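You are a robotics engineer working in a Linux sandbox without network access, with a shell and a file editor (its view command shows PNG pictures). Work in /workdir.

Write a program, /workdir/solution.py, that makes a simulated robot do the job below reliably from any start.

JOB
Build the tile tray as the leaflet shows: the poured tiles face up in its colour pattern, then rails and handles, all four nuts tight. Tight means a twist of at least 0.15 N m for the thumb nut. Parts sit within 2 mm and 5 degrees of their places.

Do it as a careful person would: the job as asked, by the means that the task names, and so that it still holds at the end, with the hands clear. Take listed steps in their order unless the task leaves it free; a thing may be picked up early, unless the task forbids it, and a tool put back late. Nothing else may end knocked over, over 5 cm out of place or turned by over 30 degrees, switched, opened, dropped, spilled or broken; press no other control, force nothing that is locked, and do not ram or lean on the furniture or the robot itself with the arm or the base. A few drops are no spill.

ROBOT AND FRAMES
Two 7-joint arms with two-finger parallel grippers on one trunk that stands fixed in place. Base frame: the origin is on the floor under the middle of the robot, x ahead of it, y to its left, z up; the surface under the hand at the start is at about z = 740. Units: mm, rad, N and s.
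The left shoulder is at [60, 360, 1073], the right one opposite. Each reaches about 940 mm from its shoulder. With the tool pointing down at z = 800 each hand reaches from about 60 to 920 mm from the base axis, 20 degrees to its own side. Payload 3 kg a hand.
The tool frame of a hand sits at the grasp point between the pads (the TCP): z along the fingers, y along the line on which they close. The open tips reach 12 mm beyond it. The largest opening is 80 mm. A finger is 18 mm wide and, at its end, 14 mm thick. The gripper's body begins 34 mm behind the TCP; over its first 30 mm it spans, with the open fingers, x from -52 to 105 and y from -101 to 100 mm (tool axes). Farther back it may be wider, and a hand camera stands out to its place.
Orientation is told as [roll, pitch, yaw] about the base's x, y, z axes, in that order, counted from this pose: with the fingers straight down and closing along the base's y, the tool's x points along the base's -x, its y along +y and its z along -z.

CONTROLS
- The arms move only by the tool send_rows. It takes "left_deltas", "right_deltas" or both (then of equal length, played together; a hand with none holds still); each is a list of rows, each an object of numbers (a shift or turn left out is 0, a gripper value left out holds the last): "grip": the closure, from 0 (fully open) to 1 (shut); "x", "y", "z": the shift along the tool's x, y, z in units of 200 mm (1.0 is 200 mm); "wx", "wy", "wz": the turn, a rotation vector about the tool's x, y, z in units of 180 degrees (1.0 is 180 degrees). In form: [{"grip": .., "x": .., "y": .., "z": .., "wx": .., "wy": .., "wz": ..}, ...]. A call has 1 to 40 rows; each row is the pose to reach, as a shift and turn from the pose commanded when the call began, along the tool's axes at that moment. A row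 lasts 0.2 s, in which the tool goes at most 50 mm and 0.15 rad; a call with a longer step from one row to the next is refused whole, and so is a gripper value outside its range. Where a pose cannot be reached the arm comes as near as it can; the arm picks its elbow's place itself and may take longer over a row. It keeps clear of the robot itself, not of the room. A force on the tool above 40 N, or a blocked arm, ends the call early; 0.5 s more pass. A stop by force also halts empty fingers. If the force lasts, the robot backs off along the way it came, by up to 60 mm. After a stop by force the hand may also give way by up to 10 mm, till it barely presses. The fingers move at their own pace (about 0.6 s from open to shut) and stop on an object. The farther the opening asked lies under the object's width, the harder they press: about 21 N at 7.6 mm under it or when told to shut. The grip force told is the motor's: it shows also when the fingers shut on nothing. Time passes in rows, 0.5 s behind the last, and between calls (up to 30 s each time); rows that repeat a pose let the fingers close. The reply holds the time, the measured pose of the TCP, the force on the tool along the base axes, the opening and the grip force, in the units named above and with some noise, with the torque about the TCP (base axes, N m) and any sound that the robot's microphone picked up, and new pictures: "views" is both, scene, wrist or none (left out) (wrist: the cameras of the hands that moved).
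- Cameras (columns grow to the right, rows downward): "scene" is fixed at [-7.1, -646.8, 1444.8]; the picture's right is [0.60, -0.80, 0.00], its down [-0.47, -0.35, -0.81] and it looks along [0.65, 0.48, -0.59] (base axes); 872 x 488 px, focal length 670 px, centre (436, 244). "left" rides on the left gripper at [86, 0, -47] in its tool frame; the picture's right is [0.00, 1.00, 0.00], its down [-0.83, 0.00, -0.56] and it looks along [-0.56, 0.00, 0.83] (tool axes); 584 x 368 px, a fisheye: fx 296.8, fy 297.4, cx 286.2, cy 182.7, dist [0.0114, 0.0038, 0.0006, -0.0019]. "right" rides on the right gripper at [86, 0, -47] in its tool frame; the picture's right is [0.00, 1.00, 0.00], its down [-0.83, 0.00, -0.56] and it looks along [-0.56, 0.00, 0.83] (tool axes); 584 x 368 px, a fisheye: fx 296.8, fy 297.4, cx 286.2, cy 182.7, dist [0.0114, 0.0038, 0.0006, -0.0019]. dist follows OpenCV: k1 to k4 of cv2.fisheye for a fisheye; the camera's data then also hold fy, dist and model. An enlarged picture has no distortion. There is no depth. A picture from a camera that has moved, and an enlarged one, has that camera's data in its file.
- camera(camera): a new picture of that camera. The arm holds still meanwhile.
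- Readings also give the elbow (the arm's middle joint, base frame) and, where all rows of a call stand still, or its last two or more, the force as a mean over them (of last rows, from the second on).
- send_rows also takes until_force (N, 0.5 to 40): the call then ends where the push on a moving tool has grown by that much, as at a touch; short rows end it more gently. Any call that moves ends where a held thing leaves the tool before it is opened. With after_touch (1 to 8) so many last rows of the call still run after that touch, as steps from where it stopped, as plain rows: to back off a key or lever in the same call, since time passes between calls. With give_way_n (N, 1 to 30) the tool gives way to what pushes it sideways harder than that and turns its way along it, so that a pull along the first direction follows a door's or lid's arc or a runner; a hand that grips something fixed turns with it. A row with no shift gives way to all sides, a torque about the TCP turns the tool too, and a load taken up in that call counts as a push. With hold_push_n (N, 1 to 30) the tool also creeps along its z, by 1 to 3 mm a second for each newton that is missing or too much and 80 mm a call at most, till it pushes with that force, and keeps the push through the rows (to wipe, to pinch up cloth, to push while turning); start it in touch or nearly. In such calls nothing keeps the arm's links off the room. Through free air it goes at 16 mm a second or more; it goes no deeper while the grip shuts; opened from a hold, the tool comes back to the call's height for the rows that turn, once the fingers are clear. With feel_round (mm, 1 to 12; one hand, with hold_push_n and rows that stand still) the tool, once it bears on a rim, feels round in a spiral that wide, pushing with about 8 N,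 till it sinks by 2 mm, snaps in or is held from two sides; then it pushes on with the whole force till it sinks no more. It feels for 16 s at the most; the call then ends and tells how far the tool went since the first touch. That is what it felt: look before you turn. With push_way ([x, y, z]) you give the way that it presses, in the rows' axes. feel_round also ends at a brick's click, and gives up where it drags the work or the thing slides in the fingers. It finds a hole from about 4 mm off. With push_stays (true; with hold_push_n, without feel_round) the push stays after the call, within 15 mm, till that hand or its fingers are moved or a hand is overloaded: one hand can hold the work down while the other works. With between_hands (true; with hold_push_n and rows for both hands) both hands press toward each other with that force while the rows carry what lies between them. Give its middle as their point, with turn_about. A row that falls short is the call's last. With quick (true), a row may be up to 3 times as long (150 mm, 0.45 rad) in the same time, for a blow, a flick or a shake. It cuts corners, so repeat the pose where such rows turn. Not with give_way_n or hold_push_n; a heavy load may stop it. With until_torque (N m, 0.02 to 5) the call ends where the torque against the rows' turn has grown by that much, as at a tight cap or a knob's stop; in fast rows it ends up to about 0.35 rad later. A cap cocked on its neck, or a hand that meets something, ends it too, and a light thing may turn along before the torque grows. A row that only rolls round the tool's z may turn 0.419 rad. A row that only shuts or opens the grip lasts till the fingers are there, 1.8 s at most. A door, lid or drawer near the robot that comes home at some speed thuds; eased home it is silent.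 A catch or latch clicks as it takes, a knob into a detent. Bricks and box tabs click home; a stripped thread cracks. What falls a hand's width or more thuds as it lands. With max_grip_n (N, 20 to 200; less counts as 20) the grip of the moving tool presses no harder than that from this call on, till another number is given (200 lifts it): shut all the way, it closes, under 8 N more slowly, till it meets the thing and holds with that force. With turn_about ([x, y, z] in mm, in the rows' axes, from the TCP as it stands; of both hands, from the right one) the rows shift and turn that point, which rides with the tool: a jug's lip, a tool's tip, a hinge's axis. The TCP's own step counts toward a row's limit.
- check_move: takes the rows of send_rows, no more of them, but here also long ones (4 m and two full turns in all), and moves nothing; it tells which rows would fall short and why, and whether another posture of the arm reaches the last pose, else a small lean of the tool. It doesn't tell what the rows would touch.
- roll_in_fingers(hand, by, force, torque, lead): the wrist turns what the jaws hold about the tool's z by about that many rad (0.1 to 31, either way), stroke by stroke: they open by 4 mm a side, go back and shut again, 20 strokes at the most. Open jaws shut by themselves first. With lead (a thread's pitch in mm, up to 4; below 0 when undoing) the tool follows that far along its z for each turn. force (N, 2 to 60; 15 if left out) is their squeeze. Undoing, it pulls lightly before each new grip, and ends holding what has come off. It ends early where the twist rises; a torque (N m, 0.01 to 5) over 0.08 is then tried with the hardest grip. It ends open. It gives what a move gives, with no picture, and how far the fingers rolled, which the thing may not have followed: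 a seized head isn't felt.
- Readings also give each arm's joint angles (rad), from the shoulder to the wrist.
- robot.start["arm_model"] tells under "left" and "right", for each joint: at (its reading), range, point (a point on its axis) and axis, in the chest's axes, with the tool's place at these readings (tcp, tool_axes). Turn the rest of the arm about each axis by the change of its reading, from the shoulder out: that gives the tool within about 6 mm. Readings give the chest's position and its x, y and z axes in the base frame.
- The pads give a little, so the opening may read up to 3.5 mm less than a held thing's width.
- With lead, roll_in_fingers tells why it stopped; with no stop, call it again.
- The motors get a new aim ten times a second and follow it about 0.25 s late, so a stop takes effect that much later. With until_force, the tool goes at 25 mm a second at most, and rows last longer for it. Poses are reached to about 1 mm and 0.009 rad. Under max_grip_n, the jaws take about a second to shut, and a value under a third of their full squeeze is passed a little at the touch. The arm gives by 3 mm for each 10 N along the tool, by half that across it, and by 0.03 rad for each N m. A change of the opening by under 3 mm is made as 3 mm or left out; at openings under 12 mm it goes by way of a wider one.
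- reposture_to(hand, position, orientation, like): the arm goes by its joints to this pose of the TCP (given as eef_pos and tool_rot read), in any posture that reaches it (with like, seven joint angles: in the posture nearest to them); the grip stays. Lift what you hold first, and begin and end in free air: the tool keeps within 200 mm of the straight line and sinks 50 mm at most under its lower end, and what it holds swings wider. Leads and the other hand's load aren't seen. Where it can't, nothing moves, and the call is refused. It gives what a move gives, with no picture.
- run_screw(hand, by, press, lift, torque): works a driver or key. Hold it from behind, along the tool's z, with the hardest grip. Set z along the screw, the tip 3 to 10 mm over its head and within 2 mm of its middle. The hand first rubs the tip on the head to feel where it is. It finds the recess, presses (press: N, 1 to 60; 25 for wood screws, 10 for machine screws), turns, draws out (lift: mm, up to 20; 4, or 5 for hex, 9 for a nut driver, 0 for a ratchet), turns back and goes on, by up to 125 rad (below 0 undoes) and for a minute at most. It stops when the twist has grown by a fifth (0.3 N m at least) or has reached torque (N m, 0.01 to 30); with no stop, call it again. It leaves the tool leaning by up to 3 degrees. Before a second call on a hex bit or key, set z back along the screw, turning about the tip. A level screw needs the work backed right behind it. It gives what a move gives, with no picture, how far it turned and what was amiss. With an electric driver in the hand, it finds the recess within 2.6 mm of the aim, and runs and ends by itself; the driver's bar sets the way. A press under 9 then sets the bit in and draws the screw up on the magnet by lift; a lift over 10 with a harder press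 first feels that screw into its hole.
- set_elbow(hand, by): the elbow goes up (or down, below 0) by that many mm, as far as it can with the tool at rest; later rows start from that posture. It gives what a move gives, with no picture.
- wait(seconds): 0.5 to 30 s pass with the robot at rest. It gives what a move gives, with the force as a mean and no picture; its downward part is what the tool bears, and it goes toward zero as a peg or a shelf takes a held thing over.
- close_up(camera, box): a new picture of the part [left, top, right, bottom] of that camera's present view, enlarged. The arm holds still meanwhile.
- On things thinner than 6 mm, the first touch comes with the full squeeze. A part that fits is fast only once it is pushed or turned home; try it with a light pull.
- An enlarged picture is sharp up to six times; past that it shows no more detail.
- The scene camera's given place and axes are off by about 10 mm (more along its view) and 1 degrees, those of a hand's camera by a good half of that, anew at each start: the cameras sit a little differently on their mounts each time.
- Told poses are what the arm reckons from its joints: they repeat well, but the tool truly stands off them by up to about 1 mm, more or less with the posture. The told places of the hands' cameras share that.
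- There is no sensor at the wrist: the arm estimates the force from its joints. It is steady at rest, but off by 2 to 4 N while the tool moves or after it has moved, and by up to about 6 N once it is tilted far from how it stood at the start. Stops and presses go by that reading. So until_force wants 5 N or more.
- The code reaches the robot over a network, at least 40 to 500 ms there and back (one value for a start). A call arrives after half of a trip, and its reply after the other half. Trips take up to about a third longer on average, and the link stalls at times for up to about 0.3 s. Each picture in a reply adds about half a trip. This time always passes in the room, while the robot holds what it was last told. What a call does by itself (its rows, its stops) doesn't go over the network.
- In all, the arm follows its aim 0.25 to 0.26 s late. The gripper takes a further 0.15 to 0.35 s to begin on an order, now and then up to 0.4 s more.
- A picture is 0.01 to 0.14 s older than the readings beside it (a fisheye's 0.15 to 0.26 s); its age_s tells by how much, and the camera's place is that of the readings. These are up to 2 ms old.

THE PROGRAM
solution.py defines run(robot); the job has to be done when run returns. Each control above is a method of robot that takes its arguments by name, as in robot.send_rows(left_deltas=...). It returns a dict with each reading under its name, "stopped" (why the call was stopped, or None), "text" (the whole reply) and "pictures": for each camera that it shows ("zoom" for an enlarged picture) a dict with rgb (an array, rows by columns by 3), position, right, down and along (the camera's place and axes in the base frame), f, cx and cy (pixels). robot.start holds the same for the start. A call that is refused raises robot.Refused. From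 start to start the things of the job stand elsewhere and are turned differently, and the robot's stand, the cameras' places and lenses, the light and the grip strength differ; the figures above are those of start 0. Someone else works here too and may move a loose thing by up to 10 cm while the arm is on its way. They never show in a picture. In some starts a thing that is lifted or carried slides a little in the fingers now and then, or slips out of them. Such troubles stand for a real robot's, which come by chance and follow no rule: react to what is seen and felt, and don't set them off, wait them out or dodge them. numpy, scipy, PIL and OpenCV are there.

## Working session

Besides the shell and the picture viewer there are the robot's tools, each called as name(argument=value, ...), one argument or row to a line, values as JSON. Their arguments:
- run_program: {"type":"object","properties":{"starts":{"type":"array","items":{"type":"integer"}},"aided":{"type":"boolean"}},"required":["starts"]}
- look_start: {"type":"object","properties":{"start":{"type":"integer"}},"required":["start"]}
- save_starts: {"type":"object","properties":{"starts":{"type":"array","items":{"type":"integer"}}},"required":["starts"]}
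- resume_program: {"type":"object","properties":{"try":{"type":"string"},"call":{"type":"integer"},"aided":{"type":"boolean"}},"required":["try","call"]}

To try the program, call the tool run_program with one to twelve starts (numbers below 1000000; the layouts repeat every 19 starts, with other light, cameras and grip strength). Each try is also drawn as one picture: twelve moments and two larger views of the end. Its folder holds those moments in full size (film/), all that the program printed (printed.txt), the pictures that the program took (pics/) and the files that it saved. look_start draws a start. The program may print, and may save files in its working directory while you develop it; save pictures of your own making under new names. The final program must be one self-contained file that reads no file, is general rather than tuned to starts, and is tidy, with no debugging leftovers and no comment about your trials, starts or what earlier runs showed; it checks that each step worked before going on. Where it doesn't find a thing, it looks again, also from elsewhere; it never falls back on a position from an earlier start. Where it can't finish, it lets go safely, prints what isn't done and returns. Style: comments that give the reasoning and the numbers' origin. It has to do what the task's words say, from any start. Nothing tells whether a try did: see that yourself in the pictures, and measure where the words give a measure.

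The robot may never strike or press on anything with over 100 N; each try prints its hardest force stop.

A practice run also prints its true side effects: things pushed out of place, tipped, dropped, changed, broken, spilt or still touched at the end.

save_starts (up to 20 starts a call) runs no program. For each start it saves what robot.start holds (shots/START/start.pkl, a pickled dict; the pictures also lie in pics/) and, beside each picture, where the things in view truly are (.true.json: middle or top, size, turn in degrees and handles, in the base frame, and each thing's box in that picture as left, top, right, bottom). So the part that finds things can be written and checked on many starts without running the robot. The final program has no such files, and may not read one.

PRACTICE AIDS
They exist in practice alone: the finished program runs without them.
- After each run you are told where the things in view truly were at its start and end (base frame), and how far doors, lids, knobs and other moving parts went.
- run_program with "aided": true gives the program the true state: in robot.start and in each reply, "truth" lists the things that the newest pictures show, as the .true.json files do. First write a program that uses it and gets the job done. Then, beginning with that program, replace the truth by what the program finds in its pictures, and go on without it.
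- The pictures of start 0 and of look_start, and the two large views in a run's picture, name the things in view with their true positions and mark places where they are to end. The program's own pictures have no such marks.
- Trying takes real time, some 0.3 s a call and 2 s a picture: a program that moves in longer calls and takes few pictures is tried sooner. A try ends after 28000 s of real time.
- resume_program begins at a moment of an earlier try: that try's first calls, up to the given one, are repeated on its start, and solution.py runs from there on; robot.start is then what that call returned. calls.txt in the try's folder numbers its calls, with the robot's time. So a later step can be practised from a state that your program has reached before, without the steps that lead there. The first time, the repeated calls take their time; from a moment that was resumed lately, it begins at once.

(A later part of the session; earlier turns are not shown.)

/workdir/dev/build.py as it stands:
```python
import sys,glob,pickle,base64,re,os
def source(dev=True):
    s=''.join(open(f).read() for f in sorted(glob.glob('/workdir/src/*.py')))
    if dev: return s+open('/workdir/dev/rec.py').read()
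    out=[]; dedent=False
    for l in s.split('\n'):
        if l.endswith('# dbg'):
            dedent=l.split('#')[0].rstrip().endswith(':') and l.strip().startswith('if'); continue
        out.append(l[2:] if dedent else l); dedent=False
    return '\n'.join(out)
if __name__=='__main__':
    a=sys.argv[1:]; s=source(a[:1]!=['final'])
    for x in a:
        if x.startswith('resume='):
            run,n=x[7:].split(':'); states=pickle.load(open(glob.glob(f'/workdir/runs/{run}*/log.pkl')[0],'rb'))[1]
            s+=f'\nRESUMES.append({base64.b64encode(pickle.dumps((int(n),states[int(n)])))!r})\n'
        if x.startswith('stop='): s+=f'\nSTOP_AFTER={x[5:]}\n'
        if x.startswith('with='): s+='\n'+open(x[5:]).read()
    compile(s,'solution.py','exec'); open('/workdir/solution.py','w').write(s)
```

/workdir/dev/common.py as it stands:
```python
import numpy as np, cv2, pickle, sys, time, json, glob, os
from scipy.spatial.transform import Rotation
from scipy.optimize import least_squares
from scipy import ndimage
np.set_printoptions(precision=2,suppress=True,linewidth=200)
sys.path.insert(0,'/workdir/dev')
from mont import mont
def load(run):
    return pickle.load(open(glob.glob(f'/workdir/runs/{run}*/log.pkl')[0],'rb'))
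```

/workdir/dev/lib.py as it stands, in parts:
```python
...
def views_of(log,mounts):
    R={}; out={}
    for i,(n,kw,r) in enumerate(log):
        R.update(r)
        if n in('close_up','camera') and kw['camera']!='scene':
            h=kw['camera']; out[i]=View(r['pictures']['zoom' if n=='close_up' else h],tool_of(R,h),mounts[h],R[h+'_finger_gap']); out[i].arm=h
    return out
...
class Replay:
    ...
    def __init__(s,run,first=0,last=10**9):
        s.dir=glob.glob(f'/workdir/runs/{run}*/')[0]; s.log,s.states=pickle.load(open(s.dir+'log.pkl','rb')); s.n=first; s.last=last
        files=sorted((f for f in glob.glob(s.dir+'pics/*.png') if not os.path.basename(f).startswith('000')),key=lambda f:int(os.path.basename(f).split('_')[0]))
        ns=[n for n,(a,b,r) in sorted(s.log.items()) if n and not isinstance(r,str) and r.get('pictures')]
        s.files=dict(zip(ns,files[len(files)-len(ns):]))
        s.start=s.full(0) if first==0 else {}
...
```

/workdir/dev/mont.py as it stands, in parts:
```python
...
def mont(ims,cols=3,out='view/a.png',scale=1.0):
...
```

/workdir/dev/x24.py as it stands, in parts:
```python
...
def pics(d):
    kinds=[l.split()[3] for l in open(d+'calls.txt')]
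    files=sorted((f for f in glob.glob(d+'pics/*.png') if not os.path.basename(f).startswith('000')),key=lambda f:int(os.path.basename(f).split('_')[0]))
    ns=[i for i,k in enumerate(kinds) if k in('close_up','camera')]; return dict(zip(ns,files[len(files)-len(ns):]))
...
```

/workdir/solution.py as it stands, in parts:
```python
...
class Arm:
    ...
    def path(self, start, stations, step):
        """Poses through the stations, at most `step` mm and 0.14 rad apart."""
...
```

resume_program(
  try="061_start381",
  call=549,
)

```text
start 381: the program ran to its end; ended at 1876 s after 37 calls; force stops 0; side effects: none; picture: runs/066_start381/film.png
truly, at the start (base frame, mm): tray base middle [733.0, 77.0, 760.0], turned -96.0 degrees; poured tile middle [904.0, 465.0, 744.0], turned 84.0 degrees; poured tile middle [638.0, 285.0, 744.0], turned 120.0 degrees; poured tile middle [531.0, 9.0, 744.0], turned -149.0 degrees; poured tile middle [557.0, 336.0, 744.0], turned -7.0 degrees; poured tile middle [563.0, 203.0, 744.0], turned 173.0 degrees; poured tile middle [534.0, 549.0, 744.0], turned -59.0 degrees; poured tile middle [865.0, 282.0, 744.0], turned -175.0 degrees; poured tile middle [636.0, 524.0, 744.0], turned -129.0 degrees; poured tile middle [844.0, 367.0, 744.0], turned -52.0 degrees; poured tile middle [709.0, 373.0, 744.0], turned 46.0 degrees; poured tile middle [785.0, 273.0, 744.0], turned -78.0 degrees; poured tile middle [761.0, 543.0, 744.0], turned 132.0 degrees; side rail middle [667.0, -113.0, 748.0], turned 0.0 degrees; tray handle middle [599.0, -217.0, 758.0], turned -94.0 degrees; side rail middle [675.0, -152.0, 748.0], turned 0.0 degrees
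truly, at the end (base frame, mm): tray base middle [708.0, 159.0, 760.0], turned -108.0 degrees; poured tile middle [783.0, 219.0, 756.0], turned -18.0 degrees; poured tile middle [684.0, 83.0, 756.0], turned -18.0 degrees; poured tile middle [666.0, 200.0, 756.0], turned -108.0 degrees; poured tile middle [682.0, 251.0, 756.0], turned -18.0 degrees; poured tile middle [650.0, 150.0, 756.0], turned 162.0 degrees; poured tile middle [717.0, 184.0, 756.0], turned 162.0 degrees; poured tile middle [751.0, 118.0, 756.0], turned 72.0 degrees; poured tile middle [767.0, 168.0, 756.0], turned 72.0 degrees; poured tile middle [735.0, 67.0, 756.0], turned 162.0 degrees; poured tile middle [701.0, 134.0, 756.0], turned -108.0 degrees; poured tile middle [733.0, 235.0, 756.0], turned 162.0 degrees; poured tile middle [634.0, 99.0, 756.0], turned -18.0 degrees; side rail middle [620.0, 188.0, 760.0], turned -108.0 degrees; tray handle middle [744.0, 273.0, 786.0], turned -108.0 degrees; side rail middle [796.0, 131.0, 760.0], turned -108.0 degrees
limit 0.15 open went 0.90 no stop 0.02
limit 0.15 shut went 0.54 stopped 0.15
limit 0.2 open went 0.90 no stop 0.05
limit 0.2 shut went 0.01 stopped 0.25
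limit 0.25 open went 0.91 no stop 0.02
limit 0.25 shut went 0.90 no stop 0.08
limit 0.3 open went 0.90 no stop -0.04
limit 0.3 shut went 0.90 no stop 0.1
limit 0.2 open went 0.90 no stop 0.01
limit 0.2 shut went 0.02 stopped 0.06
limit 0.15 open went 0.62 stopped 0.08
limit 0.15 shut went 0.10 stopped 0.1
```

```bash
cd /workdir; cp dev/bak/final_061.py solution.py; cmp solution.py runs/061_start384/solution.py && echo "final restored"; python3 -c "import ast;ast.parse(open('solution.py').read());print('parses')"; wc -l solution.py
```

```text
final restored
parses
2322 solution.py
```

```bash
cd /workdir; cat > dev/x26.py <<'E'
from lib import *
ims=[]
for s,n in ((375,87),(375,338),(378,489),(380,72),(380,101),(381,317),(382,106)):
    d=f'/workdir/runs/061_start{s}/'; kinds=[l.split()[3] for l in open(d+'calls.txt')]
    files=sorted((f for f in glob.glob(d+'pics/*.png') if not os.path.basename(f).startswith('000')),key=lambda f:int(os.path.basename(f).split('_')[0]))
    ns=[i for i,k in enumerate(kinds) if k in('close_up','camera')]; F=dict(zip(ns,files[len(files)-len(ns):]))
    before=[j for j in ns if j+1<n][-3:]; after=[j for j in ns if j+1>n and kinds[j]=='close_up'][:2]
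    for j in before+after:
        z=cv2.imread(F[j]); q=min(290/z.shape[1],185/z.shape[0]); z=cv2.resize(z,None,fx=q,fy=q,interpolation=cv2.INTER_AREA); cv2.putText(z,f'{s}:{j+1}'+(' after' if j in after else ''),(2,12),0,0.45,(0,255,255),1); ims.append(z)
mont(ims,5)
E
dev/py dev/x26.py; cp view/a.png view/c.png; cmp solution.py runs/061_start373/solution.py && echo "final in place"
```

```text
final in place
```

View /workdir/view/c.png

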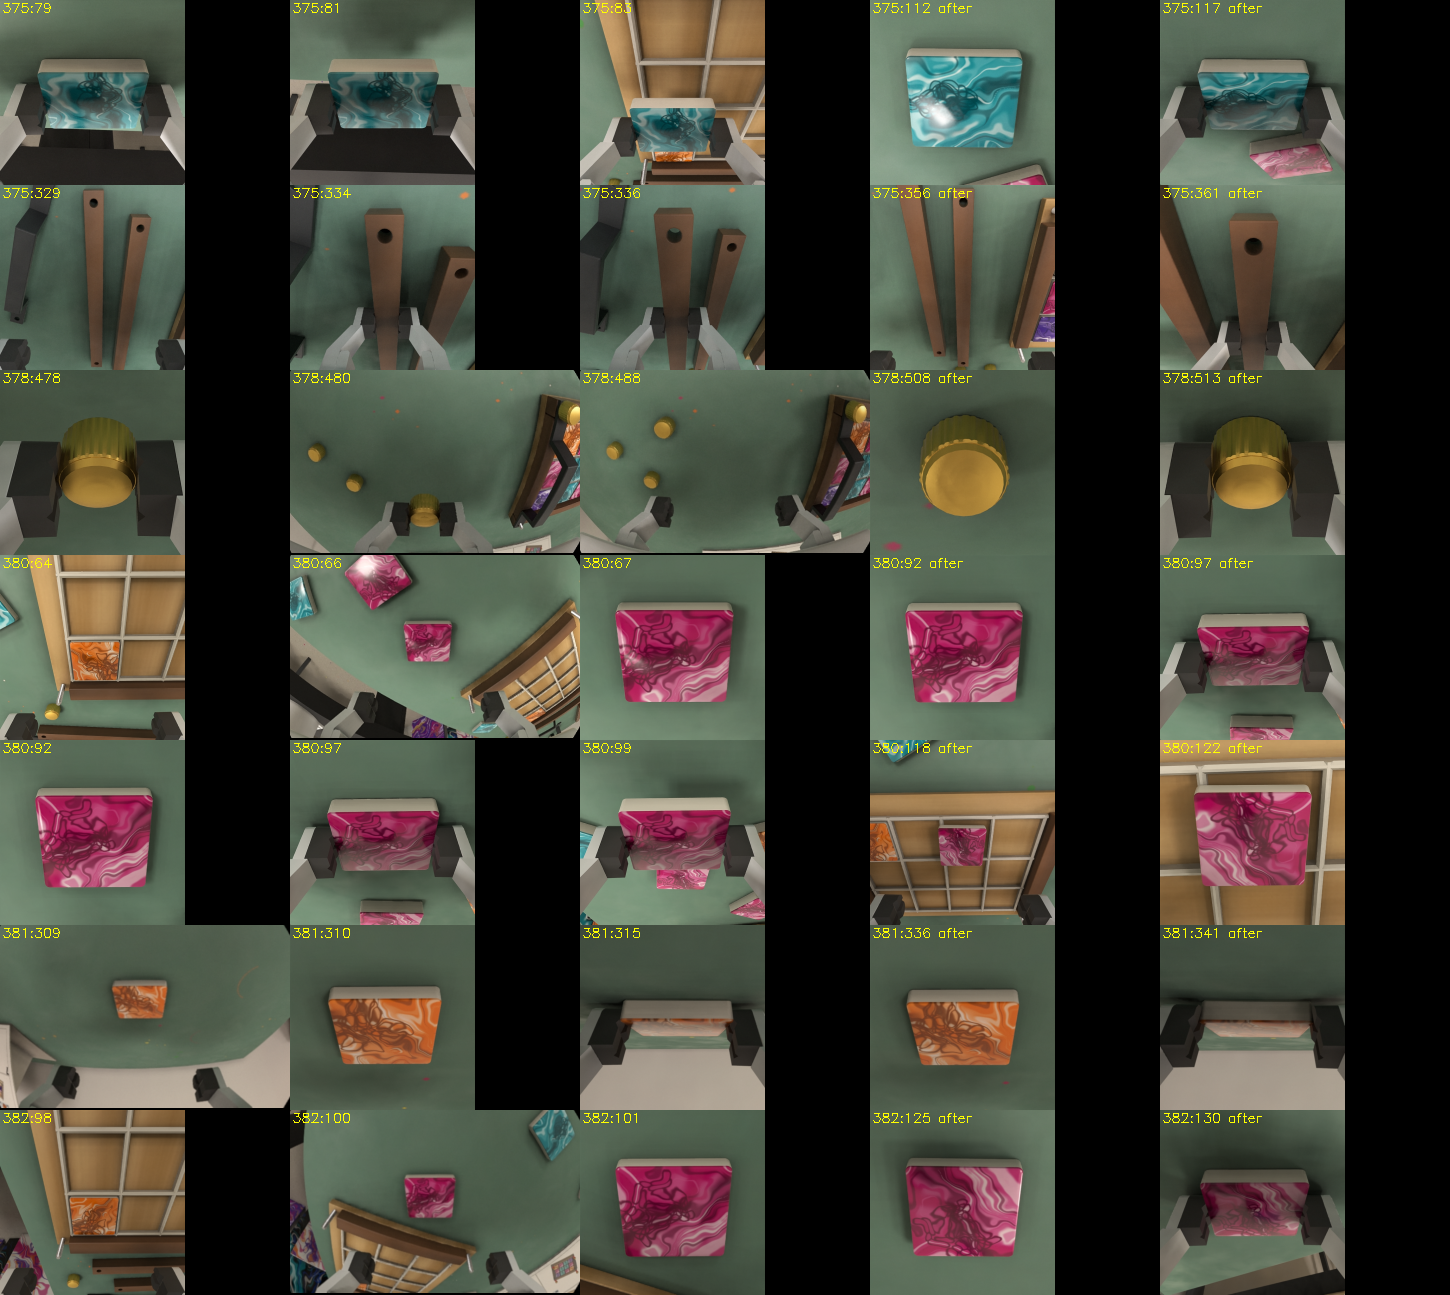

